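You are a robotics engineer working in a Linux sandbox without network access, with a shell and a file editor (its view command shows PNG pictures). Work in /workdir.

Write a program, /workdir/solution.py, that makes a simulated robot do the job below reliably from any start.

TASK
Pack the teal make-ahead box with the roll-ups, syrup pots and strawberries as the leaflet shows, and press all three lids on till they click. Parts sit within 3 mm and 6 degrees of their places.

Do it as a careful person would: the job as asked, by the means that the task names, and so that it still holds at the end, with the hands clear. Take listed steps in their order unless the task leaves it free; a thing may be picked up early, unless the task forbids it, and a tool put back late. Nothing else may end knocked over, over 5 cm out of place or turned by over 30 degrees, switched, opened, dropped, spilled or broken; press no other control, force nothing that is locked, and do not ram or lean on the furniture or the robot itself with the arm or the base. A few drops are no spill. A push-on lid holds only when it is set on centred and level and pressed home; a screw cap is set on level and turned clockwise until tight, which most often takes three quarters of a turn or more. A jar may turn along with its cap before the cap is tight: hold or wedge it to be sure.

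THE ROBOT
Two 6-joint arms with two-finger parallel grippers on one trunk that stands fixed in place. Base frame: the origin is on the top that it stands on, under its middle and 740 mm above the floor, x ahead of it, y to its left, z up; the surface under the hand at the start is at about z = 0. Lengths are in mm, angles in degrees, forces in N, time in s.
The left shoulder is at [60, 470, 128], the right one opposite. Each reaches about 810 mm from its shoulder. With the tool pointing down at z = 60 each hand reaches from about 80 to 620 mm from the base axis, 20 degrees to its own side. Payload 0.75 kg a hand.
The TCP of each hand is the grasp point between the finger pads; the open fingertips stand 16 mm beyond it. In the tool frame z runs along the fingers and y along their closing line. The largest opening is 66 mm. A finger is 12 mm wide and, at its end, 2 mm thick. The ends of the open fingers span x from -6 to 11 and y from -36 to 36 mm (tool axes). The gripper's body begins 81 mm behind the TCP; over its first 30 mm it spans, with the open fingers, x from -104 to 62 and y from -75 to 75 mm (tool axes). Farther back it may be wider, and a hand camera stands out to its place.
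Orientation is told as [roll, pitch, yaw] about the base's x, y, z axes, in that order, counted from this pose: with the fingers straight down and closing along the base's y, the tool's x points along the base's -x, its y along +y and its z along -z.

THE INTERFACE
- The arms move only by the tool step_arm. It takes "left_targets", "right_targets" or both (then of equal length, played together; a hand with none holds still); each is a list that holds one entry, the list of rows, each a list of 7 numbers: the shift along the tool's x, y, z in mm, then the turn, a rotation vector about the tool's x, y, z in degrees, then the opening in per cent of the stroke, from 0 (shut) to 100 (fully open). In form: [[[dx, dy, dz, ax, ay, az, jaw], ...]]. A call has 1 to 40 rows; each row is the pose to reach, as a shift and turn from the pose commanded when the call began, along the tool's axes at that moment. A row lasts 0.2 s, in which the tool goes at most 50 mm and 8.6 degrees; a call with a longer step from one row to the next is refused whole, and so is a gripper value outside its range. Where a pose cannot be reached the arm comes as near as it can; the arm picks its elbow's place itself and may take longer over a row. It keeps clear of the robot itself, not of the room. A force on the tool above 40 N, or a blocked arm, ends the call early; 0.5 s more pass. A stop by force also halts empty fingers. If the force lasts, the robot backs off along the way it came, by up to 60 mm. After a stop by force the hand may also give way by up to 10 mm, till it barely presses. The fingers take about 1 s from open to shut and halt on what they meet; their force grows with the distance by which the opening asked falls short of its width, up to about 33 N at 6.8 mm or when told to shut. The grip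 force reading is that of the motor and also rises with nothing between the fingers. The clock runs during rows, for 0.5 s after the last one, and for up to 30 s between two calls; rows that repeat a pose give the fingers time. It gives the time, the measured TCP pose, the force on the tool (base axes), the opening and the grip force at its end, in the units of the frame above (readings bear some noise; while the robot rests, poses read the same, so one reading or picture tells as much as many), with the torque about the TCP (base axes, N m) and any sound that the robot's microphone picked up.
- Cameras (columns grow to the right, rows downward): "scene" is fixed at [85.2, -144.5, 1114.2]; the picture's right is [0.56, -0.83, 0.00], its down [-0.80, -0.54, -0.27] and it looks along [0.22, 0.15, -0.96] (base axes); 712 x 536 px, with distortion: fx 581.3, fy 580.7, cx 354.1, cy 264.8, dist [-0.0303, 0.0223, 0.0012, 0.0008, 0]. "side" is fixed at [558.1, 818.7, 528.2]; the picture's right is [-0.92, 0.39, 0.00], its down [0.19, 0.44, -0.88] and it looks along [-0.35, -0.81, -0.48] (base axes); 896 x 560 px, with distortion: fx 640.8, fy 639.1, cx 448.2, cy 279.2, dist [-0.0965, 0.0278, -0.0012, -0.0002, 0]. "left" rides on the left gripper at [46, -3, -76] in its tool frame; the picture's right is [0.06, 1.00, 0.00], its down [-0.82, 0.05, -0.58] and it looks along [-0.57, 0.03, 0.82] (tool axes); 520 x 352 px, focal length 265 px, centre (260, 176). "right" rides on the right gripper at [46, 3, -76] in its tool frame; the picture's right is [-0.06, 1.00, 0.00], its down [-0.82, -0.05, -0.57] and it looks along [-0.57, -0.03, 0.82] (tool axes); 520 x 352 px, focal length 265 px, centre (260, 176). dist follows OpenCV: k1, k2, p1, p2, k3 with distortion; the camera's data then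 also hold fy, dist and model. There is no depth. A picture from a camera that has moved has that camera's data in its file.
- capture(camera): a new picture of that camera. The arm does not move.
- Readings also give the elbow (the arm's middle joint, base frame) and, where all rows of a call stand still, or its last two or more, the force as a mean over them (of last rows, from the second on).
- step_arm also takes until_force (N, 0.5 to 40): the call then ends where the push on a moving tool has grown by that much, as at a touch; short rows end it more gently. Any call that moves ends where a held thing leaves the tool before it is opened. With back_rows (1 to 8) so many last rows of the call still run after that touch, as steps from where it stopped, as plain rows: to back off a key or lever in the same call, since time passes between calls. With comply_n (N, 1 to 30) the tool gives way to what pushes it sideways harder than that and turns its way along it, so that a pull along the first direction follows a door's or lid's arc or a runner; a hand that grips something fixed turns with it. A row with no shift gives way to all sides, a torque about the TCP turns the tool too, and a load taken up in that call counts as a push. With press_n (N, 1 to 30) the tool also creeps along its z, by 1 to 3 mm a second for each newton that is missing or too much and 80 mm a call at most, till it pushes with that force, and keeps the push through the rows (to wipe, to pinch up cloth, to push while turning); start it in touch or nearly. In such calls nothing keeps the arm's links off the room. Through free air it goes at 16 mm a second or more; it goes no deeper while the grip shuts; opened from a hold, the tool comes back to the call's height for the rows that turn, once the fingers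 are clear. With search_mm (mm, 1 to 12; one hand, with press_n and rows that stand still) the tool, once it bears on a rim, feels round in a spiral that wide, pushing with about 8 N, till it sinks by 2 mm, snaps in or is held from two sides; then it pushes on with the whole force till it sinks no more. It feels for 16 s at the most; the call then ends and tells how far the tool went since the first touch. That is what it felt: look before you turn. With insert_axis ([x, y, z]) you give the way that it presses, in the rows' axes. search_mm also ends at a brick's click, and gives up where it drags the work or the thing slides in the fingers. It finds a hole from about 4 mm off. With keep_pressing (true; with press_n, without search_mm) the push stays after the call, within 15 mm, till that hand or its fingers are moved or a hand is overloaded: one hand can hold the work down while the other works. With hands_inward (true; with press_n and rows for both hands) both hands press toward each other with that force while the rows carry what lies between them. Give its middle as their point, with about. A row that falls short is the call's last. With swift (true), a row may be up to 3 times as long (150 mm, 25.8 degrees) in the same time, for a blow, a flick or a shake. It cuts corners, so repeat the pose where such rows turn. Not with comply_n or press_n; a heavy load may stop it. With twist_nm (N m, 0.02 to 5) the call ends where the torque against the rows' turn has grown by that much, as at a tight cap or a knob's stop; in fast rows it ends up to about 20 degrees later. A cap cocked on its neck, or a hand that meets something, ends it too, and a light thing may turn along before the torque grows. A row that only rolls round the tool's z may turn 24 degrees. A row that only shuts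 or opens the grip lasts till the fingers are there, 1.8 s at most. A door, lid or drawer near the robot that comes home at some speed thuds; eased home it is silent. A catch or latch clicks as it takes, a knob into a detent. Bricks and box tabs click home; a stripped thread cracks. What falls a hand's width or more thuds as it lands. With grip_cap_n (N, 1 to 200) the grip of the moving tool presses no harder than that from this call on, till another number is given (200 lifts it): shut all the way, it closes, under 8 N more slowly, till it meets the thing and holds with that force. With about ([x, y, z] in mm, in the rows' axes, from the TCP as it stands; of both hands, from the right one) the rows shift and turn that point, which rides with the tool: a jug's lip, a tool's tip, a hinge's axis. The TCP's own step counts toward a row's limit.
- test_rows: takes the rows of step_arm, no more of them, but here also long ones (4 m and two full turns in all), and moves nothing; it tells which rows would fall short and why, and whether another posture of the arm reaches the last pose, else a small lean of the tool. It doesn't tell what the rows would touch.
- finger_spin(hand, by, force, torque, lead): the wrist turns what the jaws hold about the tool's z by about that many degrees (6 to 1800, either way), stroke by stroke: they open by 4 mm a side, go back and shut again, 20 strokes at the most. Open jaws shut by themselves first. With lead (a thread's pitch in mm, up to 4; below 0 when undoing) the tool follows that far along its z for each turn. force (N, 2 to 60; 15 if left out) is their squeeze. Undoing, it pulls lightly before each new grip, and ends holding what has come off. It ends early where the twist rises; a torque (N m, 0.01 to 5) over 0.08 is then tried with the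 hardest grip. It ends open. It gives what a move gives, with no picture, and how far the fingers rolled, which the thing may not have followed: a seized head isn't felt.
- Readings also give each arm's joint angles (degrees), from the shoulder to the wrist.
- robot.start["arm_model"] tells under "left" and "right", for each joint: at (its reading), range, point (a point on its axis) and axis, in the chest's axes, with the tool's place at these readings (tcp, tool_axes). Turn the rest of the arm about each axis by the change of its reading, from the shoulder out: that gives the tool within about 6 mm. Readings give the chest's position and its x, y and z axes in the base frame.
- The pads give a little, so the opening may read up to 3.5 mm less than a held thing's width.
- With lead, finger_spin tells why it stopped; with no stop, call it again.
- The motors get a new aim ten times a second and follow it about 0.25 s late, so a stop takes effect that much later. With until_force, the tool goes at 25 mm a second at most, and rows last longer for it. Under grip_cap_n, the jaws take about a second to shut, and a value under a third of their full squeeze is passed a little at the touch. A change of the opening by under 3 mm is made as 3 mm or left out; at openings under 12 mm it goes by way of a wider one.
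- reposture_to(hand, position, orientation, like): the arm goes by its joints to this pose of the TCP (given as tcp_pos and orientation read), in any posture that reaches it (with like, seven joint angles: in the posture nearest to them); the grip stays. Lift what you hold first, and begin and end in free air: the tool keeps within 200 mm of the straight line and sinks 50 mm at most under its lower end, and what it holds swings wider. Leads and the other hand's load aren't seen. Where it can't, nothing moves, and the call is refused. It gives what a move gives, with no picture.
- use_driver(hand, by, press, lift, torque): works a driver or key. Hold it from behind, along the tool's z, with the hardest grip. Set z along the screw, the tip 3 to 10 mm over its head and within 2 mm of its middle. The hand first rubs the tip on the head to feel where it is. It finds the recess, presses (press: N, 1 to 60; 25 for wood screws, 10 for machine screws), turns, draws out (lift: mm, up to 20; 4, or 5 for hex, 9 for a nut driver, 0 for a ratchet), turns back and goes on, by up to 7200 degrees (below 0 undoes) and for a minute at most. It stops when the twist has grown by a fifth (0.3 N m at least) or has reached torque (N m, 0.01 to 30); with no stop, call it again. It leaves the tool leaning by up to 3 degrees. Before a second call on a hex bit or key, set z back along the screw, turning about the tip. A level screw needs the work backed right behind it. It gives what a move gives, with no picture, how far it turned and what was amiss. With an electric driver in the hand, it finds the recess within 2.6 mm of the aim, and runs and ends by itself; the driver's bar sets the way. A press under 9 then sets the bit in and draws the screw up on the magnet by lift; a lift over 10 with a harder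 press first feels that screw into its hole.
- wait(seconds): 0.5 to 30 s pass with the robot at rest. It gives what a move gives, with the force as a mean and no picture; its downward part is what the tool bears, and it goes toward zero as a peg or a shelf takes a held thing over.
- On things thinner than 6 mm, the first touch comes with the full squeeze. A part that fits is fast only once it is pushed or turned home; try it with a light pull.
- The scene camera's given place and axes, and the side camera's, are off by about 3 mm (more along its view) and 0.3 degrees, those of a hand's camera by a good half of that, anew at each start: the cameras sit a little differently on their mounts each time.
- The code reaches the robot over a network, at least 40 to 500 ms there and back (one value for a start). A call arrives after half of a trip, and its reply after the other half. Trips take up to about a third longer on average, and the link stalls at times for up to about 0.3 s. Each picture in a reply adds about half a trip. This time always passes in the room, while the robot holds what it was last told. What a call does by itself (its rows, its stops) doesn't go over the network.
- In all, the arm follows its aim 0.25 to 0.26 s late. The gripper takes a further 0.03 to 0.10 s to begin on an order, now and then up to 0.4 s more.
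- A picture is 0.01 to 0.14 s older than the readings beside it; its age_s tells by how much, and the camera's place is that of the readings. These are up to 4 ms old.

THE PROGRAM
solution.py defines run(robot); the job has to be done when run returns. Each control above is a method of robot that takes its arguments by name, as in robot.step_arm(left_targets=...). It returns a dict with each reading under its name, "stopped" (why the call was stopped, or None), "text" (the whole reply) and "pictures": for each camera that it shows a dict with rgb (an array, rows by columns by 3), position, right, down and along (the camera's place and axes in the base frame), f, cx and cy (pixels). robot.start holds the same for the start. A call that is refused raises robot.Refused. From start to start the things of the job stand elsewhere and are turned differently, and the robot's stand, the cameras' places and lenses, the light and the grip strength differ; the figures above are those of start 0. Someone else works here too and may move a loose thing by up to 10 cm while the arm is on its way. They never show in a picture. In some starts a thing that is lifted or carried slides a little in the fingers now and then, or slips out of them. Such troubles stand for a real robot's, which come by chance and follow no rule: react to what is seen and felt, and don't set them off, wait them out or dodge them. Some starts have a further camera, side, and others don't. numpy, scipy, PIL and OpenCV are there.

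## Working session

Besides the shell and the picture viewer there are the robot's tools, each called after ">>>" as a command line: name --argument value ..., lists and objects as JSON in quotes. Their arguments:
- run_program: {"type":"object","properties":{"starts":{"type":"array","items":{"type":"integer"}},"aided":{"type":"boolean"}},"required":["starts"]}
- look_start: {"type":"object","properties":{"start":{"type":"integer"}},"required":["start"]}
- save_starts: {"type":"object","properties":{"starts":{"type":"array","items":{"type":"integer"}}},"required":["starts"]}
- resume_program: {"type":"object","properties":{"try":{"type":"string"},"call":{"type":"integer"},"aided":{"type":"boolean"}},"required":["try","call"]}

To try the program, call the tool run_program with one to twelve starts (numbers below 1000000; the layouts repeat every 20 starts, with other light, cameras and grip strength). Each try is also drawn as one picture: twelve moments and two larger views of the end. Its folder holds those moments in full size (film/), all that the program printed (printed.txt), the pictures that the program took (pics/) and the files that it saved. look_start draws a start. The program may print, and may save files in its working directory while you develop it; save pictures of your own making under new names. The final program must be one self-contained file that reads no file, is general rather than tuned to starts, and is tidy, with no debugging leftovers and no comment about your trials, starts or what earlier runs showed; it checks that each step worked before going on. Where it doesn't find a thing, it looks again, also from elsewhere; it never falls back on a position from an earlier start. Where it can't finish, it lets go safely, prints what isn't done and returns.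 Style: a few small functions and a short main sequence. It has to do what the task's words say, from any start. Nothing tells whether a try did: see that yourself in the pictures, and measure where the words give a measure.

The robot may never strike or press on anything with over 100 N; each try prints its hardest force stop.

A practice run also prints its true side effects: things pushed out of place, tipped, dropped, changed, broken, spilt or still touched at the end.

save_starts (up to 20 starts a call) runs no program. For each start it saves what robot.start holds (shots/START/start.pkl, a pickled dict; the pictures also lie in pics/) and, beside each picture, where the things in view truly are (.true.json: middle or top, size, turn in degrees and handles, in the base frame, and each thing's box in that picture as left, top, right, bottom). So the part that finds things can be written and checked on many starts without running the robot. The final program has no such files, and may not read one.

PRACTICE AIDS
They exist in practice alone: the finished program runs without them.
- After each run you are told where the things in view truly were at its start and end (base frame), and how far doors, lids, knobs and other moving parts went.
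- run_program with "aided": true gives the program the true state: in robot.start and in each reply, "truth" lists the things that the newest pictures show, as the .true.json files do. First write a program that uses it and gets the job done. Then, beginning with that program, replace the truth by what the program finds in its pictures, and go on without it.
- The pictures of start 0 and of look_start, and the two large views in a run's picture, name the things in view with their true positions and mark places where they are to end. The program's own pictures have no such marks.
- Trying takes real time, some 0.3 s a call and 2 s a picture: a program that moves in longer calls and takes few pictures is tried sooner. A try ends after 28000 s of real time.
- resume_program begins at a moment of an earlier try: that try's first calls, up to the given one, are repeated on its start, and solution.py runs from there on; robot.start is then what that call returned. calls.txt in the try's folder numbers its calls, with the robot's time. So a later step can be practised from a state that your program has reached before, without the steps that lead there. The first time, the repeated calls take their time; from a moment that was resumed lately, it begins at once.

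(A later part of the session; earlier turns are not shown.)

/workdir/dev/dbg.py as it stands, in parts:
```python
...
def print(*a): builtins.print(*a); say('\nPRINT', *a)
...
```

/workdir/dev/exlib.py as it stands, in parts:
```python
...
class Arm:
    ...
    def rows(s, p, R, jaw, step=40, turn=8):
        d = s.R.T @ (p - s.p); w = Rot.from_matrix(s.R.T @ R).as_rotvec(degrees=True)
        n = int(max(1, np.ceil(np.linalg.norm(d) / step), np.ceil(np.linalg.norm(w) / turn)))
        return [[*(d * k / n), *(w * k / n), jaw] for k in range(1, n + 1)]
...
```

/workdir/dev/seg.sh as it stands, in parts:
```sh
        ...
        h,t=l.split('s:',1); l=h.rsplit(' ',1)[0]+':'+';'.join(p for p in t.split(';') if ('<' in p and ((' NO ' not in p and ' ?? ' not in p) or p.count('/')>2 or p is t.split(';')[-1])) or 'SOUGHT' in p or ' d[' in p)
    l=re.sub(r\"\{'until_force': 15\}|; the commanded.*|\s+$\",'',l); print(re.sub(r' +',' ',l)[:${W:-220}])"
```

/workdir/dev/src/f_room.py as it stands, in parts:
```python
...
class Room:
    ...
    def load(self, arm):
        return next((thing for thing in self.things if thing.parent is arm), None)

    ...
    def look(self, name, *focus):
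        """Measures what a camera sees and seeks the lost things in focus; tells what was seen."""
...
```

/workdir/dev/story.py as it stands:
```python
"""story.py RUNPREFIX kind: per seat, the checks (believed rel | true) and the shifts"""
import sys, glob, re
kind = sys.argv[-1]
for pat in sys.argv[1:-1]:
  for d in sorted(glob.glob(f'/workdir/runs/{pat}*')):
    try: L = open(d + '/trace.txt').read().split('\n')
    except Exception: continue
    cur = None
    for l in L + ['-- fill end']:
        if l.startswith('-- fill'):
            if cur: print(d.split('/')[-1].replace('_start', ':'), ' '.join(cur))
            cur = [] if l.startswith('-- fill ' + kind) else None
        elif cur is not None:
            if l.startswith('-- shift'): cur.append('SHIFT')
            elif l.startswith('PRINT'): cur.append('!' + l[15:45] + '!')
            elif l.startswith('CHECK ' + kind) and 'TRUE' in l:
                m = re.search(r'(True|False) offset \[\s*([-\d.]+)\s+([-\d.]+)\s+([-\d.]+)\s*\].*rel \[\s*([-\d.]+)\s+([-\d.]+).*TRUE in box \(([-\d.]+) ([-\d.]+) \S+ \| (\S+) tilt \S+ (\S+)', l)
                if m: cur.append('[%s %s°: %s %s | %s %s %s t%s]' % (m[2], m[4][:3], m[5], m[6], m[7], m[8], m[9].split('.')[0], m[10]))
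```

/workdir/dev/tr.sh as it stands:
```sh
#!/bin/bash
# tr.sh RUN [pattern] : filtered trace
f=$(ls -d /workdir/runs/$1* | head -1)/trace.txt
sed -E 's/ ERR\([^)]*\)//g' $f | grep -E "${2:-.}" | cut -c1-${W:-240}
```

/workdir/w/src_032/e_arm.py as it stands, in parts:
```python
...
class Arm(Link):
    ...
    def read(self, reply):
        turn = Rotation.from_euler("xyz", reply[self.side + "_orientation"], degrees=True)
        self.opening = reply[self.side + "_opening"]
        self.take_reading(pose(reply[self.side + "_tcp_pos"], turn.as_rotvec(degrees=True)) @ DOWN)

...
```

```bash
cd /workdir && W=200 dev/tr.sh 039_start88 | awk '/fill strawberry/{c++} c>=2' | sed -E 's/LOOK ([0-9]+) (#[0-9]+) (left|right) [0-9.]+s:.*(strawberry[^;]*<[^;]*).*/LOOK \1 \3 \4/' | grep -v -E "^LOOK [0-9]+ #" | cut -c1-170 | head -90
```

```text
-- fill strawberry
-- approach strawberry left
  #472 t=1004 r (223.7 -225.3 211.3 | -70.0 tilt 32.0) o65.7 F[1.2, 1.2, -0.4] g0.1    miss [1.  0.5 0.4]
  #473 t=1009 l (291.7 259.8 139.9 | 1.6 tilt 0.3) o66.0 F[1.5, -2.9, 0.6] g0.0    miss [-0.6 -0.7  1.5]
LOOK 186 left strawberry <0.94/0.94/1 0.95/0.95/0>
  #475 t=1011 l (257.7 259.4 96.7 | 1.7 tilt 0.1) o66.0 F[2.5, -1.6, 0.2] g0.1    miss [ 0.4 -0.1  0.7]
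LOOK 187 left strawberry <0.96/0.96/0 0.95/0.95/0>
CHECK strawberry False offset [312.31   0.58  89.39] tries 0 rel [116.2 289.9   0.5   0.1   0.1 -89.4]
-- grasp strawberry left
  #477 t=1014 l (257.5 259.6 96.6 | 1.7 tilt 0.1) o60.0 F[1.7, -1.3, -0.6] g0.1   
  #478 t=1017 l (257.1 260.4 58.5 | 1.2 tilt 0.1) o60.0 F[-0.2, -0.4, 0.3] g0.1 {'until_force': 15}   miss [-0.2  0.9  0. ]
LOOK 188 left strawberry <0.88/0.88/1 0.96/0.96/1>
  #480 t=1020 l (258.0 259.5 25.8 | 1.3 tilt 0.1) o60.0 F[-0.3, -0.1, 1.4] g0.1 {'until_force': 15}   miss [0.7 0.  0.5]
  #481 t=1023 l (256.7 260.8 23.5 | 1.3 tilt 0.3) o40.2 F[0.2, -0.7, 0.0] g3.8 {'grip_cap_n': 5}  
  #482 t=1026 l (257.5 260.7 48.5 | 1.3 tilt 0.3) o40.2 F[-0.3, -0.8, -1.6] g2.9    miss [ 0.8 -0.1  0. ]
LOOK 189 left strawberry <0.73/0.73/1 0.73/0.73/1>
-- insert strawberry left
-- carry strawberry left
  #484 t=1029 l (258.0 260.8 120.8 | 1.5 tilt 0.0) o40.2 F[-0.5, 0.1, -1.9] g3.8    miss [1.  1.2 0.3]
  #485 t=1035 l (148.5 -36.1 120.3 | 91.1 tilt 0.2) o40.2 F[-0.5, 4.0, -1.8] g3.9    miss [-0.5 -0.3 -0.2]
LOOK 190 left strawberry <0.89/0.89/1 0.86/0.86/1>
LOOK 191 right strawberry <0.56/0.56/1 0.64/0.64/1>
  #488 t=1041 l (150.2 -35.7 46.3 | 92.4 tilt 0.1) o28.8 F[-0.4, -0.5, 0.0] g0.0  stopped in row 14 (left hand): the held thing left the tool; the commanded pose is now t
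PRINT Setback: stopped in row 14 (left hand): the held thing left the tool; the commanded pose is now the measured one
-- recover
  #489 t=1043 l (149.1 -37.3 47.6 | 92.5 tilt 0.3) o15.3 F[0.1, -2.0, 3.7] g4.3   
  #490 t=1044 l (149.4 -37.3 47.8 | 92.4 tilt 0.3) o23.7 F[-1.2, -0.8, 1.3] g0.1   
  #491 t=1047 l (154.8 -36.4 103.7 | 93.2 tilt 1.3) o23.7 F[-0.7, -0.3, -2.0] g0.0   
  #492 t=1049 l (161.3 -38.9 187.0 | 94.4 tilt 0.4) o23.7 F[-1.3, 5.4, -2.2] g0.0   
  #493 t=1054 l (252.8 485.9 252.1 | 130.0 tilt 1.7) o23.7 F[1.8, 0.1, 0.4] g0.1    miss [ 2.8 -4.1  2.1]
  #494 t=1058 r (131.4 -136.5 216.6 | -101.3 tilt 6.9) o65.7 F[-0.5, -2.0, -1.3] g0.1    miss [ 0.4  0.6 -0.9]
  #496 t=1064 r (204.4 -114.8 210.9 | -61.6 tilt 7.1) o65.7 F[-1.7, -2.2, -1.6] g0.0    miss [ 0.6  0.8 -0.5]
-- approach strawberry left
  #498 t=1074 r (222.4 -225.2 210.7 | -70.1 tilt 31.7) o65.7 F[0.8, 1.3, 0.5] g0.1    miss [-0.4  0.6 -0.2]
  #499 t=1078 l (152.0 7.9 138.6 | 84.1 tilt 0.2) o65.7 F[-1.2, 2.6, -1.1] g0.1    miss [-1.9  1.2  0.7]
LOOK 194 left strawberry <0.54/0.54/0 0.81/0.81/1> d[ 4.2 -1.9  0.  -0.  
  #501 t=1081 l (154.7 -30.9 96.4 | 77.2 tilt 0.0) o65.7 F[-1.3, 3.3, -0.8] g0.0    miss [1.6 0.6 0.4]
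LOOK 195 left strawberry <0.80/0.80/3 0.81/0.81/0>
LOOK 196 right strawberry ?? <0.44/0.44/0>
CHECK strawberry False offset [ 5.94  0.11 34.43] tries 1 rel [  4.5   3.9   0.1  -0.   -0.  -34.4] TRUE in box (28.5 -44.0 4.3 | 67.0 tilt 0.0) 29
-- grasp strawberry left
  #504 t=1086 l (155.4 -32.8 96.9 | 77.0 tilt 0.4) o49.8 F[-0.1, 1.8, -0.7] g0.0   
  #505 t=1089 l (153.7 -30.6 58.8 | 76.6 tilt 0.4) o49.8 F[0.8, -0.8, 1.1] g0.0 {'until_force': 15}   miss [1.1 0.4 0.8]
LOOK 197 left strawberry <0.71/0.71/1 0.72/0.72/0>
  #507 t=1093 l (153.0 -33.2 34.7 | 76.4 tilt 0.6) o48.6 F[-1.1, 3.0, -0.1] g0.0 {'until_force': 15} stopped in row 8 (left hand): the force on the tool changed by as muc
PRINT Setback: stopped in row 8 (left hand): the force on the tool changed by as much as was asked; the commanded pose now lies on the row's line, as far along as the too
-- recover
  #508 t=1096 l (157.4 -32.0 91.6 | 77.1 tilt 0.6) o49.8 F[-0.9, -0.3, -3.0] g0.1   
  #509 t=1098 l (163.9 -35.6 168.1 | 78.2 tilt 0.2) o49.8 F[-0.7, 1.6, -1.9] g0.1   
-- approach strawberry left
  #510 t=1102 l (163.1 5.1 134.1 | 76.6 tilt 1.0) o65.7 F[1.7, -4.4, -0.4] g0.0    miss [ 2.4  2.1 -3.9]
LOOK 198 left strawberry <0.76/0.76/3 0.80/0.80/0>
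  #512 t=1105 l (154.4 -30.5 95.6 | 76.6 tilt 0.5) o65.7 F[-0.6, 2.8, 0.6] g0.1    miss [ 1.9  0.4 -0.4]
LOOK 199 left strawberry <0.76/0.76/3 0.84/0.84/0>
LOOK 200 right strawberry ?? <0.43/0.43/0>
CHECK strawberry False offset [ 6.    0.22 34.37] tries 1 rel [  4.6   3.9   0.2  -0.1  -0.1 -34.4] TRUE in box (28.5 -43.0 4.3 | 67.0 tilt 0.0) 29
-- grasp strawberry left
  #515 t=1110 l (154.8 -32.6 95.8 | 76.6 tilt 0.1) o49.8 F[-0.9, 1.7, -0.1] g0.0   
  #516 t=1113 l (153.6 -30.3 57.4 | 76.6 tilt 0.1) o49.8 F[0.3, -0.7, 1.8] g0.0 {'until_force': 15}   miss [ 0.9  0.7 -0.6]
LOOK 201 left strawberry <0.72/0.72/1 0.73/0.73/0>
  #518 t=1117 l (152.8 -32.7 33.5 | 77.0 tilt 0.7) o48.0 F[-0.6, 2.2, 14.8] g0.1 {'until_force': 15}   miss [-0.  -1.6  8.6]
PRINT Setback: the fingers do not get round the strawberry
-- recover
  #519 t=1119 l (157.3 -29.6 75.4 | 77.5 tilt 2.2) o49.8 F[0.9, -0.2, -2.3] g0.0   
  #520 t=1122 l (164.7 -34.1 148.5 | 78.9 tilt 1.9) o49.8 F[0.2, 1.5, -1.6] g0.0   
-- approach strawberry left
  #521 t=1132 l (146.0 -48.4 136.8 | -103.0 tilt 12.5) o65.7 F[-0.5, 2.4, 0.1] g0.1    miss [ 2.1  0.7 -1.5]
LOOK 202 left strawberry <0.35/0.35/0 0.63/0.63/3> d[-2.
  #523 t=1135 l (149.7 -38.3 94.8 | -88.6 tilt 12.4) o65.7 F[2.1, -6.6, 0.6] g0.1    miss [ 0.   1.4 -1.5]
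LOOK 203 left strawberry <0.53/0.53/0 0.53/0.53/0
CHECK strawberry False offset [ 6.94  0.3  19.55] tries 1 rel [  3.8   5.8   0.3  -0.1  -0.1 -19.6] TRUE in box (28.5 -44.0 4.3 | 67.0 tilt 0.0) 29
-- grasp strawberry left
  #526 t=1140 l (149.9 -38.7 94.5 | -88.6 tilt 11.9) o46.8 F[1.2, -6.6, 0.2] g0.1   
  #527 t=1143 l (150.6 -31.9 57.7 | -88.5 tilt 11.8) o46.8 F[0.4, -6.5, -0.6] g0.0 {'until_force': 15}   miss [-0.5  0.1 -0.7]
LOOK 205 left strawberry <0.51/0.51/4 0.59/0.59/0>
  #529 t=1147 l (153.3 -25.9 29.6 | -87.4 tilt 11.5) o45.6 F[0.2, -1.0, 11.5] g0.1 {'until_force': 15}   miss [ 0.9 -1.   4.1]
  #530 t=1150 l (159.5 -25.2 28.8 | -87.1 tilt 11.5) o33.0 F[1.7, -2.8, 7.7] g5.3 {'grip_cap_n': 5}  
PRINT Setback: the fingers have missed the strawberry
-- recover
  #531 t=1151 l (154.9 -25.6 28.7 | -87.0 tilt 11.6) o42.0 F[0.1, 1.7, 7.6] g0.3   
  #532 t=1154 l (157.5 -38.9 88.6 | -86.0 tilt 12.5) o42.0 F[-0.9, 5.3, -1.1] g0.1   
  #533 t=1156 l (160.2 -45.0 140.3 | -84.5 tilt 13.0) o42.0 F[0.0, -5.3, 0.7] g0.2   
-- approach strawberry left
  #534 t=1166 l (150.3 7.8 129.5 | 92.4 tilt 1.7) o66.0 F[1.1, -4.4, 0.9] g0.1    miss [-1.2  1.7 -8.7]
  #535 t=1168 l (150.8 6.8 134.3 | 92.3 tilt 0.8) o66.0 F[1.5, -3.8, 0.6] g0.0    miss [-0.7  0.7 -3.9]
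LOOK 206 left strawberry NO <0.04/0.04/0 0.20/0.20/2>
  #537 t=1171 l (153.8 -29.3 96.1 | 92.2 tilt 0.2) o66.0 F[-0.8, 3.0, 0.2] g0.0    miss [ 1.  -0.5  0.1]
LOOK 207 left strawberry NO <0.10/0.10/0 0.33/0.33/2>
LOOK 208 right strawberry <0.07/0.07/0 0.64/0.64/2> d[ 6.2
CHECK strawberry False offset [10.51  0.32 16.66] tries 1 rel [  9.8   3.8   0.3  -0.1  -0.  -16.7] TRUE in box (36.8 -35.3 6.3 | 46.0 tilt 0.0) 24
```

```bash
cd /workdir && cat dev/final.py | head -50; python3 dev/final.py 039 2>&1 | tail -60
```

```text
"""final.py RUNPREFIX...: true and believed misses of the loose parts in the box's frame, just before the box lid is fetched"""
import sys; a=sys.argv[1:]; sys.argv=['x']; exec(open('/workdir/dev/lv.py').read().split("if __name__")[0])
import re
G={'rack':('roll-up rack',[(-54.3,0)]),'roll-up':('french toast roll-up',[(-54.3,y) for y in (64.15,-64.15,26.1,-26.1)]),'syrup pot':('syrup pot',[(82.8,47),(82.8,-47)]),'strawberry':('garnish strawberry',[(36.1,47),(36.1,-47)]),
   'long divider':('long divider',[(8,0)]),'short divider':('short divider',[(60.7,0)])}
R={}
for pat in a:
  for f in sorted(glob.glob(f'/workdir/runs/{pat}*/log.pkl')):
    run=f.split('/')[-2]; tr=open(f.replace('log.pkl','trace.txt')).read()
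    if '-- fill box lid' not in tr: continue
    n=int(re.findall(r'LOOK (\d+)',tr[:tr.index('-- fill box lid')])[-1]); L=looks(run); line=''
    for k,(name,gs) in G.items():
        for g in gs:
            P=[]
            for m in range(n-4 if k=='strawberry' else n-25,n+12):
                T=L[m]['truth'] if m in L else None
                b=[t for t in T or [] if t['name']=='make-ahead box']
                if b:
                    B=inv(level(*b[0]['centre'],b[0]['yaw'])); P+=[p[:2]-g for t in T if t['name']==name for p in [carried(B,t['centre'])] if norm(p[:2]-g)<8]
            th=L[n]['things']; B=inv([t for t in th if t[0]=='box'][0][1]); q=[p[:2]-g for t in th if t[0]==k for p in [(B@t[1])[:3,3]] if norm(p[:2]-g)<8]
            if P and q:
                R.setdefault((k,g),[]).append([*np.mean(P,0),*q[0]])
                if k in('rack','roll-up','strawberry'): line+=' %s(%.1f %.1f|%.1f %.1f)'%(k[0:2],*np.mean(P,0),*q[0])
    print(run[:3]+run[9:],line)
for k,v in R.items():
    v=np.array(v); e=norm(v[:,:2],axis=1); print(k,len(v),'true',v[:,:2].mean(0),v[:,:2].std(0),'believed',v[:,2:].mean(0),v[:,2:].std(0),'diff sd',(v[:,:2]-v[:,2:]).std(0),'max %.1f'%e.max())
03983  ra(0.3 0.4|0.0 0.2) ro(0.1 -0.6|0.2 2.8) ro(-0.5 -0.5|-0.5 -0.4) ro(-0.1 0.3|-0.6 0.1) ro(0.1 0.4|0.1 0.5) st(1.6 0.7|0.9 0.1) st(1.3 1.7|0.7 0.8)
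03984  ra(0.3 -0.0|0.8 0.2) ro(1.3 -0.0|1.3 1.4) ro(-0.2 -0.1|0.6 -0.6) ro(0.9 0.9|1.0 0.9) ro(0.9 2.1|0.8 1.8) st(1.7 -0.7|1.6 -0.2) st(0.1 0.4|0.7 0.9)
03986  ra(-0.7 -0.4|-0.0 -0.3) ro(2.2 -0.5|1.7 -0.4) ro(-0.7 -0.8|0.1 -0.9) ro(-0.7 -0.1|-0.7 0.8) ro(-0.7 -0.9|-0.7 -0.9) st(-0.1 -1.0|1.0 -0.4) st(-3.1 -2.0|-1.4 -0.3)
03987  ra(-1.3 -0.0|-1.4 0.4) ro(-0.8 -0.7|-0.1 3.9) ro(-0.8 -0.2|-0.9 0.1) ro(-1.1 -0.5|-1.2 0.2) ro(-0.5 0.1|-0.5 0.5) st(1.7 -1.7|1.2 -0.7) st(0.1 0.4|0.3 0.5)
03989  ra(1.3 -0.4|1.2 -0.1) ro(0.3 -0.6|0.3 1.0) ro(0.3 -0.8|0.1 -0.4) ro(-0.7 -1.1|-0.5 -0.6) ro(0.3 0.7|0.5 1.1) st(0.9 -1.0|1.2 -0.9) st(0.9 1.0|0.5 1.1)
03990  ra(-0.1 -1.4|-0.2 -0.9) ro(-1.1 -0.6|-1.3 1.8) ro(0.3 -2.3|-0.4 -1.7) ro(-0.7 -2.5|-0.6 -1.7) ro(-0.7 -2.3|-1.0 -1.8) st(-0.1 -1.0|0.4 -0.6) st(0.9 1.0|0.6 1.2)
03991  ra(0.3 0.4|-0.1 0.7) ro(-0.2 -0.7|-0.5 -0.2) ro(2.3 1.5|2.1 1.2) ro(-0.7 -0.7|-1.0 -0.1) ro(0.5 -0.5|0.4 -0.2) st(0.7 -0.6|-0.1 -0.8) st(0.1 0.4|0.6 0.9)
03992  ra(-0.7 -2.0|-0.0 -1.6) ro(-1.8 -1.6|-1.1 -1.4) ro(-1.6 -1.8|-1.4 -1.1) ro(-1.1 -1.3|-1.1 -1.9) ro(-0.9 -1.9|-0.7 -1.8) st(-1.9 0.6|-0.7 -0.8) st(-0.3 0.6|0.2 0.6)
03993  ra(-1.3 0.4|-1.1 0.5) ro(-1.2 0.8|-1.3 2.6) ro(-0.7 0.6|-1.0 0.6) ro(0.5 1.3|0.3 0.9) ro(-1.4 1.1|-1.0 1.4) st(0.7 -0.6|0.7 -1.3) st(1.1 1.3|1.3 0.9)
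03994  ra(0.1 0.7|-0.4 0.9) ro(-0.6 1.6|-1.0 2.0) ro(-0.4 0.3|-0.6 0.1) ro(0.8 1.6|0.6 1.3) ro(-0.1 1.8|-0.5 2.1) st(0.7 -0.6|1.1 -0.9) st(1.1 1.3|1.0 1.0)
('rack', (-54.3, 0)) 10 true [-0.18 -0.23] [0.76 0.82] believed [-0.14 -0.  ] [0.72 0.71] diff sd [0.4  0.19] max 2.1
('roll-up', (-54.3, 64.15)) 10 true [-0.17 -0.29] [1.17 0.85] believed [-0.19  1.36] [1.02 1.55] diff sd [0.38 1.4 ] max 2.4
('roll-up', (-54.3, -64.15)) 10 true [-0.19 -0.42] [0.97 1.06] believed [-0.19 -0.31] [0.94 0.8 ] diff sd [0.44 0.38] max 2.7
('roll-up', (-54.3, 26.1)) 10 true [-0.3  -0.21] [0.72 1.21] believed [-0.38  0.01] [0.71 1.03] diff sd [0.2  0.54] max 2.6
('roll-up', (-54.3, -26.1)) 10 true [-0.24  0.06] [0.66 1.39] believed [-0.26  0.26] [0.63 1.33] diff sd [0.22 0.24] max 2.4
('syrup pot', (82.8, 47)) 10 true [-0.45  0.21] [0.47 0.37] believed [-0.09  0.31] [0.49 0.48] diff sd [0.45 0.39] max 1.0
('syrup pot', (82.8, -47)) 10 true [-0.63  0.19] [0.4 0.2] believed [-0.12  0.1 ] [0.6  0.34] diff sd [0.45 0.33] max 1.2
('strawberry', (36.1, 47)) 10 true [ 0.59 -0.59] [1.04 0.69] believed [ 0.71 -0.65] [0.65 0.37] diff sd [0.67 0.66] max 2.4
('strawberry', (36.1, -47)) 10 true [0.22 0.61] [1.23 0.97] believed [0.46 0.77] [0.69 0.42] diff sd [0.63 0.64] max 3.7
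('long divider', (8, 0)) 10 true [-0.11 -0.13] [0.49 0.35] believed [-0.1  -0.02] [0.39 0.25] diff sd [0.22 0.18] max 1.0
('short divider', (60.7, 0)) 10 true [-0.66 -0.06] [0.71 0.42] believed [-0.4   0.11] [0.78 0.36] diff sd [0.35 0.27] max 1.9
```

```bash
cd /workdir && python3 dev/story.py 039 rack; python3 dev/story.py 039 roll-up | cut -c1-200
```

```text
039:83 [1.67 0.2°: -0.2 1.5 | -54.0 1.9 0 t0] SHIFT [1.36 0.4°: 0.8 1.1 | -54.0 0.9 -1 t0]
039:83 [1.92 0.5°: 1.1 1.6 | -53.0 1.9 -1 t0] SHIFT [0.07 0.3°: 0.1 0. | -54.0 -0.1 0 t0]
039:84 [1.22 0.1°: -1.3 0.7 | -56.0 1.0 0 t0] SHIFT [1.82 0.3°: -0.3 1.6 | -54.0 2.0 0 t0] SHIFT [0.33 0.2°: 0.5 0.1 | -53.0 0.0 0 t0]
039:85 [1.39 0.2°: 0.2 -1.3 | -54.0 -1.0 -1 t0] SHIFT [0.84 0.3°: -0.4 -0.7 | -54.0 0.0 -1 t0]
039:86 [0.64 0.3°: -0.5 0.5 | -55.0 0.0 0 t0]
039:86 [1.91 0.4°: -0.6 1.7 | -55.0 1.0 0 t0] SHIFT [0.17 0.3°: 0.2 -0.1 | -54.0 0.0 0 t0]
039:87 [1.08 0.2°: -1.3 0.5 | -56.0 1.0 0 t0]
039:88 [1.16 0.1°: -1.1 0.8 | -56.0 1.0 0 t0]
039:89 [0.89 0.2°: 1.2 -0.3 | -53.0 0.0 0 t0]
039:90 [0.79 0.2°: 0.2 -0.7 | -55.0 -1.0 0 t0]
039:91 [0.4 0.2°: -0.4 0.3 | -54.0 0.0 0 t0]
039:91 [2.84 0.2°: -0.5 -2.6 | -54.0 -3.0 1 t0] SHIFT [0.92 0.0°: -1. -0.6 | -55.0 -1.0 0 t0] SHIFT SHIFT [2.05 0.1°: -1.1 -1.7 | -55.0 -3.0 0 t0]
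039:91 [2.51 0.1°: -1. -2.2 | -55.0 -3.0 0 t0] SHIFT [2.42 0.2°: 0.2 2.2 | -54.0 2.0 1 t0] SHIFT [0.63 0.2°: -0.1 0.6 | -54.0 0.0 0 t0]
039:92 [1.67 0.3°: -1.6 -1.1 | -56.0 -1.0 -1 t0] SHIFT [2.02 0.3°: -1.8 -1.4 | -56.0 -2.0 0 t0] SHIFT [0.51 0.6°: 0.1 -0.5 | -54.0 -0.9 -1 t0]
039:93 [0.48 0.1°: -0.7 -0.1 | -56.0 0.0 0 t0]
039:94 [0.99 0.2°: -0.3 0.9 | -55.0 0.0 1 t0]
039:83 [1.03 0.2°: -0.4 0.4 | -54.1 -64.1 -1 t11]
039:83 [1.27 0.2°: -0.4 -2.8 | -52.9 64.9 -1 t12]
039:83 [0.83 0.2°: -0.5 -0.8 | -53.4 -25.1 -1 t13]
039:83 [2.05 0.1°: -1.4 -1.1 | -52.5 27.9 179 t11] SHIFT [0.87 0.3°: -0.1 -0.6 | -53.5 27.9 180 t13]
039:84 [0.52 0.0°: -0.1 0.9 | -54.0 -65.0 0 t12]
039:84 [1.47 0.4°: -1. -2.2 | -53.0 65.0 0 t3]
039:84 [0.61 0.4°: -0.2 -1.3 | -53.0 -24.0 0 t3]
039:84 [1.09 0.2°: -0.6 -0.7 | -53.0 27.0 180 t6]
039:85 [0.76 0.1°: 0.5 -0.6 | -55.0 -63.0 -1 t8]
039:85 [1.13 0.4°: -0.7 -1.4 | -52.0 64.0 -1 t6]
039:85 [0.67 0.1°: -0.2 -1.2 | -53.0 -25.0 -1 t9]
039:85 !the fingers have missed the ro! !the fingers have missed the ro! !the roll-up has tipped in the ! [214.66 0.4°: 200. -257. | -249.0 285.0 179 t12] !the fingers have missed the ro! [214.18 1.3°
039:86 [1.03 0.3°: 0.7 0.7 | -55.0 -65.0 0 t8]
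039:86 [2.15 0.4°: 1.7 -1.1 | -56.0 65.0 0 t13] SHIFT
039:86 [0.57 0.2°: 0.4 0.5 | -54.0 -27.0 0 t7]
039:86 [0.87 0.3°: 0.7 -1. | -55.0 26.0 0 t10]
039:87 [1.08 0.1°: 0.2 0.5 | -55.0 -64.0 0 t13]
039:87 [1.36 0.4°: 0.4 -1.5 | -56.0 66.0 0 t4]
039:87 [1.13 0.1°: -0.4 -0.2 | -55.0 -26.0 0 t13]
039:87 [1.79 0.2°: 0.8 0.1 | -56.0 26.0 0 t13]
039:88 [1.53 0.4°: -0.9 0.3 | -53.1 -64.1 1 t12]
039:88 [1.61 0.2°: 0.5 -2.7 | -54.9 66.0 0 t12]
039:88 [0.95 0.9°: -0.2 -0.5 | -53.4 -25.1 0 t13]
039:88 [0.93 0.1°: -0.6 -1.3 | -53.5 27.9 180 t13]
039:89 [0.9 0.3°: 0.4 0.7 | -54.0 -65.0 0 t13]
039:89 [0.97 0.1°: -0.1 -2.6 | -54.0 64.0 0 t13]
039:89 [0.66 0.0°: 0.2 -0.8 | -54.0 -25.0 0 t4]
039:89 [1.62 0.3°: 1. 0.8 | -55.0 25.0 0 t13]
039:90 [0.96 0.1°: -0.5 1.4 | -54.0 -66.0 0 t6]
039:90 [1.2 0.4°: 1. -1.9 | -55.0 64.0 0 t12]
039:90 [0.82 0.1°: 0.7 1.1 | -55.0 -28.0 0 t11]
039:90 [0.7 0.2°: 0.3 1.2 | -55.0 24.0 0 t9]
039:91 [2.17 0.2°: 2. 1.7 | -53.0 -65.0 0 t12] SHIFT
039:91 [0.31 0.1°: 0.1 -0. | -55.0 63.0 0 t9]
039:91 [0.86 0.2°: -0.8 0.5 | -53.0 -27.0 0 t13]
039:91 [1.12 0.1°: 0.9 0.7 | -55.0 25.0 0 t7]
039:92 [0.63 0.1°: 0.5 -0.6 | -55.9 -64.0 -1 t8]
039:92 [0.81 0.3°: 0.8 0.5 | -55.1 62.0 -1 t8]
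039:92 [0.26 0.5°: 0.1 0.4 | -55.5 -28.0 -1 t12]
039:92 [1.37 0.2°: 1. 1.6 | -55.4 23.0 0 t2]
039:93 [0.31 0.3°: -0.1 -0. | -55.0 -64.0 0 t13]
039:93 [0.4 0.0°: 0.1 0.6 | -56.0 63.0 0 t9]
039:93 [0.74 0.3°: 0.4 -0.9 | -55.0 -25.0 0 t10]
039:93 [1.47 0.2°: -1.1 -0.2 | -54.0 27.0 180 t11]
039:94 [0.74 0.2°: 0.5 0.6 | -54.0 -65.0 1 t8]
039:94 [1.08 0.3°: 0.4 -2.4 | -56.0 65.0 1 t11]
039:94 [0.7 0.1°: 0.2 -1.4 | -55.0 -25.0 1 t13]
039:94 [2.05 0.1°: 1.7 0.9 | -57.0 25.0 1 t6] SHIFT [0.95 0.2°: -0.6 -0.5 | -54.0 26.0 1 t13]
```

```bash
cd /workdir && for r in 91 92 84; do echo == $r; W=400 dev/tr.sh 039_start$r | awk '/^-- shift rack/{p=1} p{print} /^CHECK rack/{p=0}' | sed -E 's/LOOK ([0-9]+) (#[0-9]+) (left|right) [0-9.]+s:.*(rack[^;]*<[^;]*).*/LOOK \1 \3 \4/' | grep -v -E "^LOOK [0-9]+ #" | sed -E "s/\{'until_force': 15\}//" | cut -c1-150; done | head -150
```

```text
== 91
-- shift rack left
-- grasp rack left
  #222 t=349 l (192.1 55.4 94.9 | 90.1 tilt 0.1) o18.0 F[-0.9, 2.3, -0.3] g0.2   
  #223 t=351 l (192.6 56.9 66.2 | 90.5 tilt 0.0) o18.0 F[0.2, -0.4, 0.3] g0.1    miss [-0.8  0.6  0.7]
LOOK 86 left rack <0.96/0.92/0 0.96/0.91/0>
  #225 t=353 l (194.4 55.3 43.7 | 90.5 tilt 0.0) o18.0 F[-0.4, -1.4, 0.8] g0.0    miss [ 1.1 -0.9  0.8]
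  #226 t=354 l (194.2 55.6 43.2 | 90.1 tilt 0.0) o3.1 F[-0.3, 0.2, 5.9] g32.6 {'grip_cap_n': 200}  
  #227 t=356 l (196.1 56.3 45.3 | 90.0 tilt 0.4) o3.1 F[-1.2, 3.2, -1.5] g33.2    miss [ 0.2  1.3 -1.3]
LOOK 87 left rack <0.94/0.92/1 0.93/0.92/0>
LOOK 88 right rack <0.85/0.71/0 0.85/0.71/0>
  #230 t=358 l (195.5 56.0 45.4 | 90.0 tilt 0.6) o3.1 F[-0.4, 1.7, -1.3] g33.1    miss [-0.4  0.3 -0.4]
-- let_go rack box left
  #231 t=359 l (195.5 55.7 45.6 | 90.0 tilt 0.6) o19.1 F[-1.0, 2.4, 0.1] g0.0   
  #232 t=361 l (195.8 55.2 94.7 | 89.8 tilt 0.9) o19.1 F[0.2, 0.4, -2.6] g0.1    miss [-0.1 -0.3 -1.3]
-- approach rack left
  #233 t=362 l (195.0 89.1 145.9 | 89.7 tilt 0.2) o65.5 F[0.9, -3.3, 0.4] g0.0    miss [-0.1 -1.8  0.6]
LOOK 89 left rack <0.94/0.88/1 0.94/0.88/0>
  #235 t=365 l (195.2 57.9 96.6 | 90.4 tilt 0.4) o65.5 F[-1.0, 2.1, -0.4] g0.1    miss [0.  1.3 0.6]
LOOK 90 left rack <0.98/0.94/0 0.98/0.94/0>
CHECK rack True offset [0.92 0.35 0.06] tries 2 rel [ -1.   -0.6   0.2  -0.    0.1 180. ] TRUE in box (-55.0 -1.0 4.0 | 0.0 tilt 0.0) 0
-- shift rack left
-- grasp rack left
  #278 t=424 l (194.6 55.9 94.1 | 90.4 tilt 0.1) o20.0 F[-0.4, 1.6, 0.1] g0.0   
  #279 t=426 l (193.8 55.4 65.8 | 90.2 tilt 0.3) o20.0 F[-0.1, -0.4, 0.7] g0.1    miss [ 0.5 -1.6  0.4]
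LOOK 107 left rack <0.94/0.90/1 0.95/0.91/0>
  #281 t=428 l (192.5 56.6 44.7 | 90.1 tilt 0.3) o20.0 F[0.4, 0.5, 1.0] g0.1    miss [-0.8 -0.4  1.8]
  #282 t=429 l (192.5 56.7 44.4 | 90.1 tilt 0.3) o3.1 F[0.6, 0.5, 4.8] g32.8 {'grip_cap_n': 200}  
  #283 t=431 l (194.7 54.6 48.6 | 90.0 tilt 0.3) o3.1 F[-1.0, 3.0, -0.8] g32.8    miss [-2.2 -0.7  0.8]
LOOK 108 left rack <0.99/0.95/2 0.99/0.95/0>
LOOK 109 right rack <0.74/0.65/2 0.79/0.70/2>
  #286 t=433 l (196.3 54.8 47.9 | 90.0 tilt 0.5) o3.1 F[0.7, -1.0, -0.2] g32.9    miss [-0.7 -1.   1.1]
  #287 t=434 l (196.2 54.8 47.8 | 90.0 tilt 0.6) o3.1 F[-0.4, -0.6, -1.1] g32.4    miss [-0.8 -1.   1. ]
  #288 t=435 l (197.5 54.9 47.7 | 90.3 tilt 0.4) o3.1 F[0.9, -1.7, -2.7] g32.9    miss [ 0.5 -0.9  0.9]
-- let_go rack box left
  #289 t=436 l (198.1 54.9 48.6 | 90.6 tilt 0.3) o19.1 F[1.2, -3.2, -0.6] g0.1   
  #290 t=438 l (198.4 57.1 95.5 | 90.8 tilt 0.2) o19.1 F[-0.3, -0.7, -2.5] g0.0    miss [ 0.1  2.1 -0.5]
-- approach rack left
  #291 t=440 l (199.9 92.7 147.0 | 90.5 tilt 0.1) o65.7 F[0.8, -2.5, -0.7] g0.0    miss [2.  2.9 1.7]
LOOK 110 left rack <0.94/0.84/2 0.93/0.85/0>
  #293 t=442 l (196.8 55.8 96.1 | 90.3 tilt 0.2) o65.7 F[-0.1, 2.4, -0.1] g0.1    miss [-1.   0.3  0.1]
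LOOK 111 left rack <0.97/0.93/1 0.97/0.93/0>
CHECK rack False offset [2.42 0.59 0.26] tries 3 rel [   0.2    2.2    0.2    0.4   -0.1 -179.9] TRUE in box (-54.0 2.0 4.0 | 1.0 tilt 0.0) 0
-- shift rack left
-- grasp rack left
  #296 t=445 l (196.9 54.4 96.1 | 90.3 tilt 0.3) o19.4 F[-1.8, 1.9, -0.3] g0.0   
  #297 t=448 l (196.6 55.6 65.7 | 90.3 tilt 0.2) o19.4 F[-0.6, -0.6, 1.5] g0.0    miss [-1.2 -0.   0.1]
LOOK 113 left rack <0.96/0.91/0 0.96/0.91/0>
  #299 t=450 l (199.0 54.2 42.2 | 90.5 tilt 0.2) o19.4 F[0.1, -0.5, 0.8] g0.1    miss [ 1.1 -1.4 -0.7]
  #300 t=451 l (198.1 54.6 41.6 | 90.3 tilt 0.2) o3.1 F[-0.6, 1.3, 4.5] g32.9 {'grip_cap_n': 200}  
  #301 t=453 l (196.3 55.6 42.6 | 90.2 tilt 0.4) o3.1 F[-0.3, -0.4, -2.6] g33.2    miss [ 0.6  1.1 -2.4]
LOOK 114 left rack <0.92/0.91/2 0.93/0.92/0>
LOOK 115 right rack <0.84/0.75/0 0.85/0.76/0>
  #304 t=455 l (196.2 54.7 43.3 | 90.1 tilt 0.6) o3.1 F[1.5, -1.6, -3.3] g33.0    miss [ 0.4 -0.7 -0.8]
-- let_go rack box left
  #305 t=456 l (196.8 54.0 45.1 | 90.2 tilt 0.5) o19.1 F[0.8, -2.9, -0.9] g0.0   
  #306 t=458 l (196.6 53.6 94.2 | 90.1 tilt 0.4) o19.1 F[0.0, -1.1, -2.0] g0.1    miss [-0.5 -0.6 -1.8]
-- approach rack left
  #307 t=460 l (198.2 90.4 145.6 | 90.0 tilt 0.1) o66.1 F[0.7, -3.6, 0.6] g0.0    miss [1.3 1.3 0.3]
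LOOK 116 left rack <0.93/0.84/4 0.93/0.85/1>
  #309 t=462 l (198.2 57.4 96.3 | 90.3 tilt 0.2) o66.1 F[-0.3, 2.6, 0.4] g0.0    miss [1.6 1.3 0.3]
LOOK 117 left rack <0.98/0.94/1 0.98/0.94/0>
CHECK rack True offset [0.63 0.62 0.27] tries 4 rel [ -0.1   0.6   0.3  -0.4   0.1 180. ] TRUE in box (-54.0 0.0 4.0 | 0.0 tilt 0.0) 0
== 92
-- shift rack left
-- grasp rack left
  #239 t=411 l (193.4 21.3 98.2 | 88.3 tilt 0.3) o19.6 F[-0.9, 3.3, 0.0] g0.0   
  #240 t=413 l (193.4 21.4 65.9 | 88.3 tilt 0.4) o19.6 F[1.1, -1.2, 1.3] g0.2    miss [ 0.8 -0.6  0.3]
LOOK 95 left rack <0.96/0.89/0 0.96/0.89/0>
  #242 t=416 l (192.8 22.0 43.8 | 88.2 tilt 0.2) o19.6 F[-0.7, 1.0, 0.8] g0.0    miss [ 0.2 -0.   0.8]
  #243 t=417 l (193.0 22.3 43.2 | 88.2 tilt 0.2) o3.1 F[0.0, 0.5, 4.4] g33.5 {'grip_cap_n': 200}  
  #244 t=419 l (193.6 21.2 46.8 | 88.6 tilt 0.7) o3.1 F[-1.4, 3.7, -1.0] g33.1    miss [-0.1  0.7  0.2]
LOOK 96 left rack <0.93/0.90/1 0.93/0.91/0>
LOOK 97 right rack <0.83/0.68/2 0.84/0.72/1>
  #247 t=422 l (193.5 19.5 46.1 | 88.6 tilt 0.3) o3.1 F[0.4, 0.6, -0.9] g33.5    miss [-0.2 -1.7  0.8]
  #248 t=423 l (193.2 21.7 44.1 | 88.7 tilt 0.8) o3.1 F[-0.2, -1.8, 0.3] g32.7    miss [-0.5  0.5 -1.2]
-- let_go rack box left
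  #249 t=424 l (192.8 23.4 43.9 | 88.7 tilt 1.1) o19.0 F[0.0, 0.0, 0.0] g0.2   
  #250 t=427 l (193.3 22.9 95.5 | 88.7 tilt 1.4) o19.0 F[0.1, -0.2, -1.7] g0.0    miss [ 0.3  0.5 -0.5]
-- approach rack left
  #251 t=428 l (192.9 58.9 146.1 | 88.7 tilt 0.2) o65.5 F[0.8, -4.5, 0.1] g0.1    miss [-0.4  0.8  0.8]
LOOK 98 left rack <0.90/0.82/1 0.90/0.82/0>
  #253 t=431 l (192.6 22.8 96.9 | 88.5 tilt 0.3) o65.5 F[-0.8, 3.2, -0.2] g0.1    miss [0.5 0.4 0.9]
LOOK 99 left rack <0.96/0.89/0 0.95/0.89/0>
CHECK rack False offset [2.02 0.99 0.36] tries 2 rel [  -1.8   -1.4    0.4    0.4   -0.4 -179.9] TRUE in box (-56.0 -2.0 4.0 | 0.0 tilt 0.0) 0
-- shift rack left
-- grasp rack left
  #256 t=435 l (193.0 20.4 97.1 | 88.6 tilt 0.4) o19.6 F[-0.5, 1.4, -0.2] g0.0   
  #257 t=437 l (193.4 21.9 66.1 | 88.7 tilt 0.1) o19.6 F[1.2, -0.9, 1.5] g0.1    miss [ 1.2 -0.5  0.3]
LOOK 101 left rack <0.95/0.88/1 0.95/0.88/0>
  #259 t=440 l (192.7 22.5 43.4 | 88.6 tilt 0.2) o19.6 F[0.3, -0.2, 1.5] g0.1    miss [0.6 0.2 0.2]
  #260 t=441 l (192.7 22.5 43.0 | 88.7 tilt 0.2) o3.1 F[1.1, -1.1, 5.6] g33.1 {'grip_cap_n': 200}  
  #261 t=443 l (193.8 20.6 45.4 | 88.7 tilt 0.3) o3.1 F[-1.6, 2.7, -2.1] g32.8    miss [-0.5  0.6 -0.7]
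LOOK 102 left rack <0.91/0.89/1 0.91/0.88/0>
LOOK 103 right rack <0.82/0.69/1 0.82/0.70/1>
  #264 t=446 l (194.1 20.2 45.4 | 88.7 tilt 0.3) o3.1 F[-1.3, 3.3, -0.9] g33.4    miss [-0.3 -0.4  0.4]
-- let_go rack box left
  #265 t=447 l (194.2 20.1 45.4 | 88.7 tilt 0.3) o19.0 F[-0.1, 3.7, -0.6] g0.1   
  #266 t=450 l (194.2 20.9 93.7 | 88.8 tilt 0.6) o19.0 F[0.1, -0.4, -2.6] g0.0    miss [ 0.1  1.  -2.2]
-- approach rack left
  #267 t=451 l (196.3 55.6 143.9 | 88.8 tilt 0.1) o65.6 F[0.9, -3.8, -0.2] g0.0    miss [ 1.4  1.3 -1.4]
LOOK 104 left rack <0.89/0.78/4 0.89/0.78/2> d[ 1.5  1.2  0.5  0.4  0.8 -0.1]
  #269 t=454 l (192.8 22.1 95.8 | 88.8 tilt 0.1) o65.6 F[-0.9, 2.8, 0.6] g0.1    miss [-0.2  1.3 -0.2]
LOOK 105 left rack <0.95/0.88/1 0.95/0.88/1>
CHECK rack True offset [0.51 1.66 0.69] tries 3 rel [  0.1  -0.5   0.6  -0.9   0.6 179.9] TRUE in box (-54.0 -0.9 4.0 | -1.0 tilt 0.0) 0
== 84
-- shift rack left
-- grasp rack left
  #174 t=274 l (196.7 52.6 97.0 | 90.1 tilt 0.5) o20.0 F[-1.3, 1.7, 0.3] g0.2   
  #175 t=277 l (195.8 58.2 64.1 | 89.5 tilt 0.4) o20.0 F[-0.2, -0.9, 1.4] g0.0    miss [-0.9  1.1 -1.4]
LOOK 66 left rack <0.99/0.94/0 0.99/0.94/0>
  #177 t=279 l (196.6 57.9 42.2 | 89.7 tilt 0.1) o20.0 F[-0.4, -1.0, 0.7] g0.1    miss [-0.1  0.7 -0.8]
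  #178 t=280 l (196.4 58.4 41.8 | 90.1 tilt 0.1) o3.1 F[-0.2, -1.0, 4.0] g32.6 {'grip_cap_n': 200}  
  #179 t=282 l (197.7 55.1 45.2 | 90.1 tilt 0.1) o3.1 F[-0.5, 2.4, -1.1] g32.9    miss [ 1.8 -1.8  0.1]
LOOK 67 left rack <0.99/0.94/1 0.99/0.94/0>
LOOK 68 right rack <0.89/0.76/1 0.91/0.77/0>
  #182 t=284 l (196.8 56.7 42.8 | 90.1 tilt 0.2) o3.1 F[1.6, -3.3, -0.3] g33.0    miss [ 0.6  0.4 -1.2]
-- let_go rack box left
  #183 t=285 l (197.0 56.8 42.9 | 90.2 tilt 0.1) o19.0 F[2.1, -2.1, -1.5] g0.0   
  #184 t=288 l (197.2 55.7 97.6 | 90.4 tilt 0.2) o19.0 F[-0.4, 0.0, -2.3] g0.1    miss [ 0.2 -1.   1.6]
-- approach rack left
  #185 t=289 l (196.7 90.9 146.3 | 90.4 tilt 0.3) o65.8 F[0.9, -3.3, 1.1] g0.0    miss [-0.2 -0.3  1. ]
LOOK 69 left rack <0.95/0.87/1 0.95/0.87/1>
  #187 t=291 l (198.4 55.2 97.2 | 90.4 tilt 0.1) o65.8 F[-0.8, 2.2, -1.6] g0.0    miss [ 1.1 -0.8  1.2]
LOOK 70 left rack <0.99/0.94/0 0.99/0.94/0>
CHECK rack False offset [1.82 0.88 0.38] tries 2 rel [  -0.3    1.6    0.4    0.6    0.1 -179.9] TRUE in box (-54.0 2.0 4.0 | 0.0 tilt 0.0) 0
-- shift rack left
-- grasp rack left
  #190 t=294 l (198.8 54.0 97.1 | 90.4 tilt 0.1) o19.5 F[-0.4, 1.5, -0.1] g0.1   
  #191 t=296 l (197.3 58.6 63.2 | 90.2 tilt 0.5) o19.5 F[-0.6, 2.1, 0.3] g0.0    miss [ 0.   2.5 -2.7]
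LOOK 72 left rack <0.97/0.92/1 0.98/0.93/0>
  #193 t=299 l (198.2 56.2 43.5 | 90.1 tilt 0.3) o19.5 F[0.4, -0.1, 0.7] g0.1    miss [1.  0.3 0.3]
  #194 t=300 l (197.8 56.3 42.4 | 90.1 tilt 0.4) o3.1 F[0.2, 0.7, 5.5] g33.1 {'grip_cap_n': 200}  
  #195 t=302 l (196.5 54.3 46.1 | 90.2 tilt 0.4) o3.1 F[0.2, -0.8, -1.0] g32.6    miss [ 1.9 -1.5  0.6]
LOOK 73 left rack <0.96/0.93/0 0.97/0.93/0>
LOOK 74 right rack <0.87/0.74/0 0.89/0.76/0>
  #198 t=304 l (194.9 55.5 44.6 | 90.2 tilt 0.5) o3.1 F[1.0, -4.1, -1.4] g33.0    miss [ 0.1 -0.1  0.2]
-- let_go rack box left
  #199 t=305 l (194.5 55.4 44.9 | 90.2 tilt 0.5) o19.0 F[0.6, -2.9, -0.7] g0.0   
  #200 t=308 l (194.7 53.6 98.2 | 90.0 tilt 0.4) o19.0 F[0.4, -0.4, -1.5] g0.0    miss [ 0.5 -1.5  2.2]
-- approach rack left
  #201 t=309 l (193.8 90.8 146.3 | 89.9 tilt 0.4) o65.8 F[0.1, -3.1, 0.1] g0.1    miss [-0.6  0.5  1. ]
LOOK 75 left rack <0.96/0.84/2 0.96/0.84/0> d[ 0.2 -1.3  0.4 -0.1  0.2  0.1]
  #203 t=311 l (196.3 54.5 96.6 | 90.4 tilt 0.2) o65.8 F[-0.4, 2.6, -0.3] g0.1    miss [ 1.  -0.7  0.6]
LOOK 76 left rack <0.99/0.94/1 1.00/0.94/0>
CHECK rack True offset [0.33 0.52 0.21] tries 3 rel [   0.5    0.1    0.4    0.1    0.1 -179.8] TRUE in box (-53.0 0.0 4.0 | 0.0 tilt 0.0) 0
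```

```bash
cd /workdir && cat > dev/creep.py <<'E'
"""creep.py RUNPREFIX: how far the tool moves while the jaw opens, by what came before"""
import sys,glob,re,numpy as np
np.set_printoptions(precision=2,suppress=True)
R={}
for pat in sys.argv[1:]:
  for f in sorted(glob.glob(f'/workdir/runs/{pat}*/trace.txt')):
    L=open(f).read().split('\n')
    P=lambda l:np.array(list(map(float,re.search(r'\(([-\d.]+) ([-\d.]+) ([-\d.]+) \|',l).groups())))
    for i,l in enumerate(L):
        if l.startswith('-- let_go') and l.split()[2] in('rack','roll-up','strawberry') and L[i+1].startswith('  #') and L[i-1].startswith('  #') and 'miss' in L[i-1]:
            d=P(L[i+1])-P(L[i-1]); m=np.array(list(map(float,re.search(r'miss \[([^\]]*)\]',L[i-1])[1].split())))
            k=0
            while L[i-1-k].startswith('  #'): k+=1
            R.setdefault((l.split()[2],min(k,3)),[]).append([*d,*m,*(m+d)])
for k,v in sorted(R.items()):
    v=np.array(v); print(k,len(v),'creep rms',np.sqrt((v[:,:3]**2).mean(0)),'miss before',np.sqrt((v[:,3:6]**2).mean(0)),'after',np.sqrt((v[:,6:]**2).mean(0)),'max after',np.linalg.norm(v[:,6:8],axis=1).max().round(1))
E
python3 dev/creep.py 037 039
```

```text
('rack', 1) 19 creep rms [0.31 0.34 0.57] miss before [0.42 0.46 0.78] after [0.57 0.62 0.74] max after 1.7
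('rack', 2) 6 creep rms [0.25 0.99 0.8 ] miss before [0.47 0.39 0.83] after [0.57 1.12 1.54] max after 2.4
('rack', 3) 4 creep rms [0.5  0.61 1.21] miss before [0.3  0.6  0.51] after [0.66 0.74 1.52] max after 1.4
('roll-up', 1) 34 creep rms [0.35 0.44 0.45] miss before [0.39 0.37 0.83] after [0.57 0.7  0.77] max after 2.2
('roll-up', 2) 9 creep rms [1.88 0.86 1.84] miss before [1.65 0.88 2.77] after [3.46 0.44 4.57] max after 10.3
('roll-up', 3) 11 creep rms [0.43 0.92 0.47] miss before [0.82 0.91 0.52] after [0.73 0.79 0.89] max after 1.5
('strawberry', 1) 14 creep rms [0.77 0.47 0.87] miss before [0.42 0.38 0.8 ] after [0.85 0.66 0.91] max after 2.6
('strawberry', 2) 6 creep rms [1.3  0.37 0.86] miss before [0.38 0.51 0.65] after [1.26 0.55 0.92] max after 2.5
('strawberry', 3) 16 creep rms [1.51 0.64 1.26] miss before [1.22 0.75 0.88] after [1.11 0.94 1.39] max after 3.0
```

```bash
cd /workdir && cat > dev/creep2.py <<'E'
import sys; a=sys.argv[1:]; sys.argv=['x']; exec(open('/workdir/dev/lv.py').read().split("if __name__")[0])
R={}
for pat in a:
  for f in sorted(glob.glob(f'/workdir/runs/{pat}*/log.pkl')):
    log=pickle.load(open(f,'rb')); last={}
    for l in log:
        if l['kind']=='step':
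            s='left' if 'left_targets' in l['k'] else 'right'; rows=np.array(l['k'][s+'_targets'][0]); r=l['r']; p=np.array(r[s+'_tcp_pos']); q=np.array(r.get(s+'_joint angles',r.get(s+'_joint_angles')))
            still=abs(rows[:,:6]).max()<1e-6
            if s in last and still and not last[s][3]:
                key=('still after', last[s][1], 'shut' if rows[0,6]==0 else 'open', 'cap' if last[s][4] else '')
                R.setdefault(key,[]).append([*(p-last[s][0]),r['clock']-last[s][2]])
            size=norm(rows[-1,:3]); last[s]=(p,'still' if still else 'tiny' if size<6 else 'small' if size<30 else 'big',r['clock'],r['stopped'],False)
        elif l['kind']=='capture':
            r=l['r']
            for s in last:
                if s+'_tcp_pos' in r and last[s][1]!='look':
                    p=np.array(r[s+'_tcp_pos']); R.setdefault(('look after',last[s][1]),[]).append([*(p-last[s][0]),r['clock']-last[s][2]]); last[s]=(p,'look',r['clock'],last[s][3],False)
                elif s+'_tcp_pos' in r:
                    p=np.array(r[s+'_tcp_pos']); R.setdefault(('look after',last[s][1]),[]).append([*(p-last[s][0]),r['clock']-last[s][2]]); last[s]=(p,'look',r['clock'],last[s][3],False)
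                elif s==l['camera'] and last[s][1]!='look': last[s]=(last[s][0],'look(nopose)',*last[s][2:])
for k,v in sorted(R.items()):
    v=np.array(v); print(k,len(v),'mean',v[:,:3].mean(0),'rms',np.sqrt((v[:,:3]**2).mean(0)),'median',np.median(norm(v[:,:3],axis=1)).round(2),'dt',np.median(v[:,3]).round(1))
E
python3 dev/creep2.py 039_start9
```

```text
('still after', 'big', 'open', '') 1 mean [-1.8  0.7 -0.2] rms [1.8 0.7 0.2] median 1.94 dt 0.8
('still after', 'big', 'shut', '') 18 mean [-0.31  0.21 -0.97] rms [0.44 0.49 1.28] median 1.23 dt 2.2
('still after', 'look(nopose)', 'open', '') 108 mean [-0.12 -0.12 -0.74] rms [0.67 0.71 1.14] median 1.18 dt 2.5
('still after', 'look(nopose)', 'shut', '') 3 mean [-0.07 -0.17 -0.57] rms [0.18 0.21 0.62] median 0.76 dt 2.6
('still after', 'small', 'open', '') 28 mean [ 0.    0.17 -0.73] rms [0.5  0.72 1.65] median 1.42 dt 1.4
('still after', 'small', 'shut', '') 70 mean [-0.2  -0.19 -0.74] rms [0.89 0.72 1.07] median 1.26 dt 2.1
('still after', 'still', 'open', '') 4 mean [ 0.63 -0.3  -0.3 ] rms [1.28 0.62 0.6 ] median 0.88 dt 1.2
('still after', 'tiny', 'open', '') 43 mean [ 0.01 -0.09 -0.57] rms [0.4  0.63 1.12] median 0.95 dt 1.2
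```

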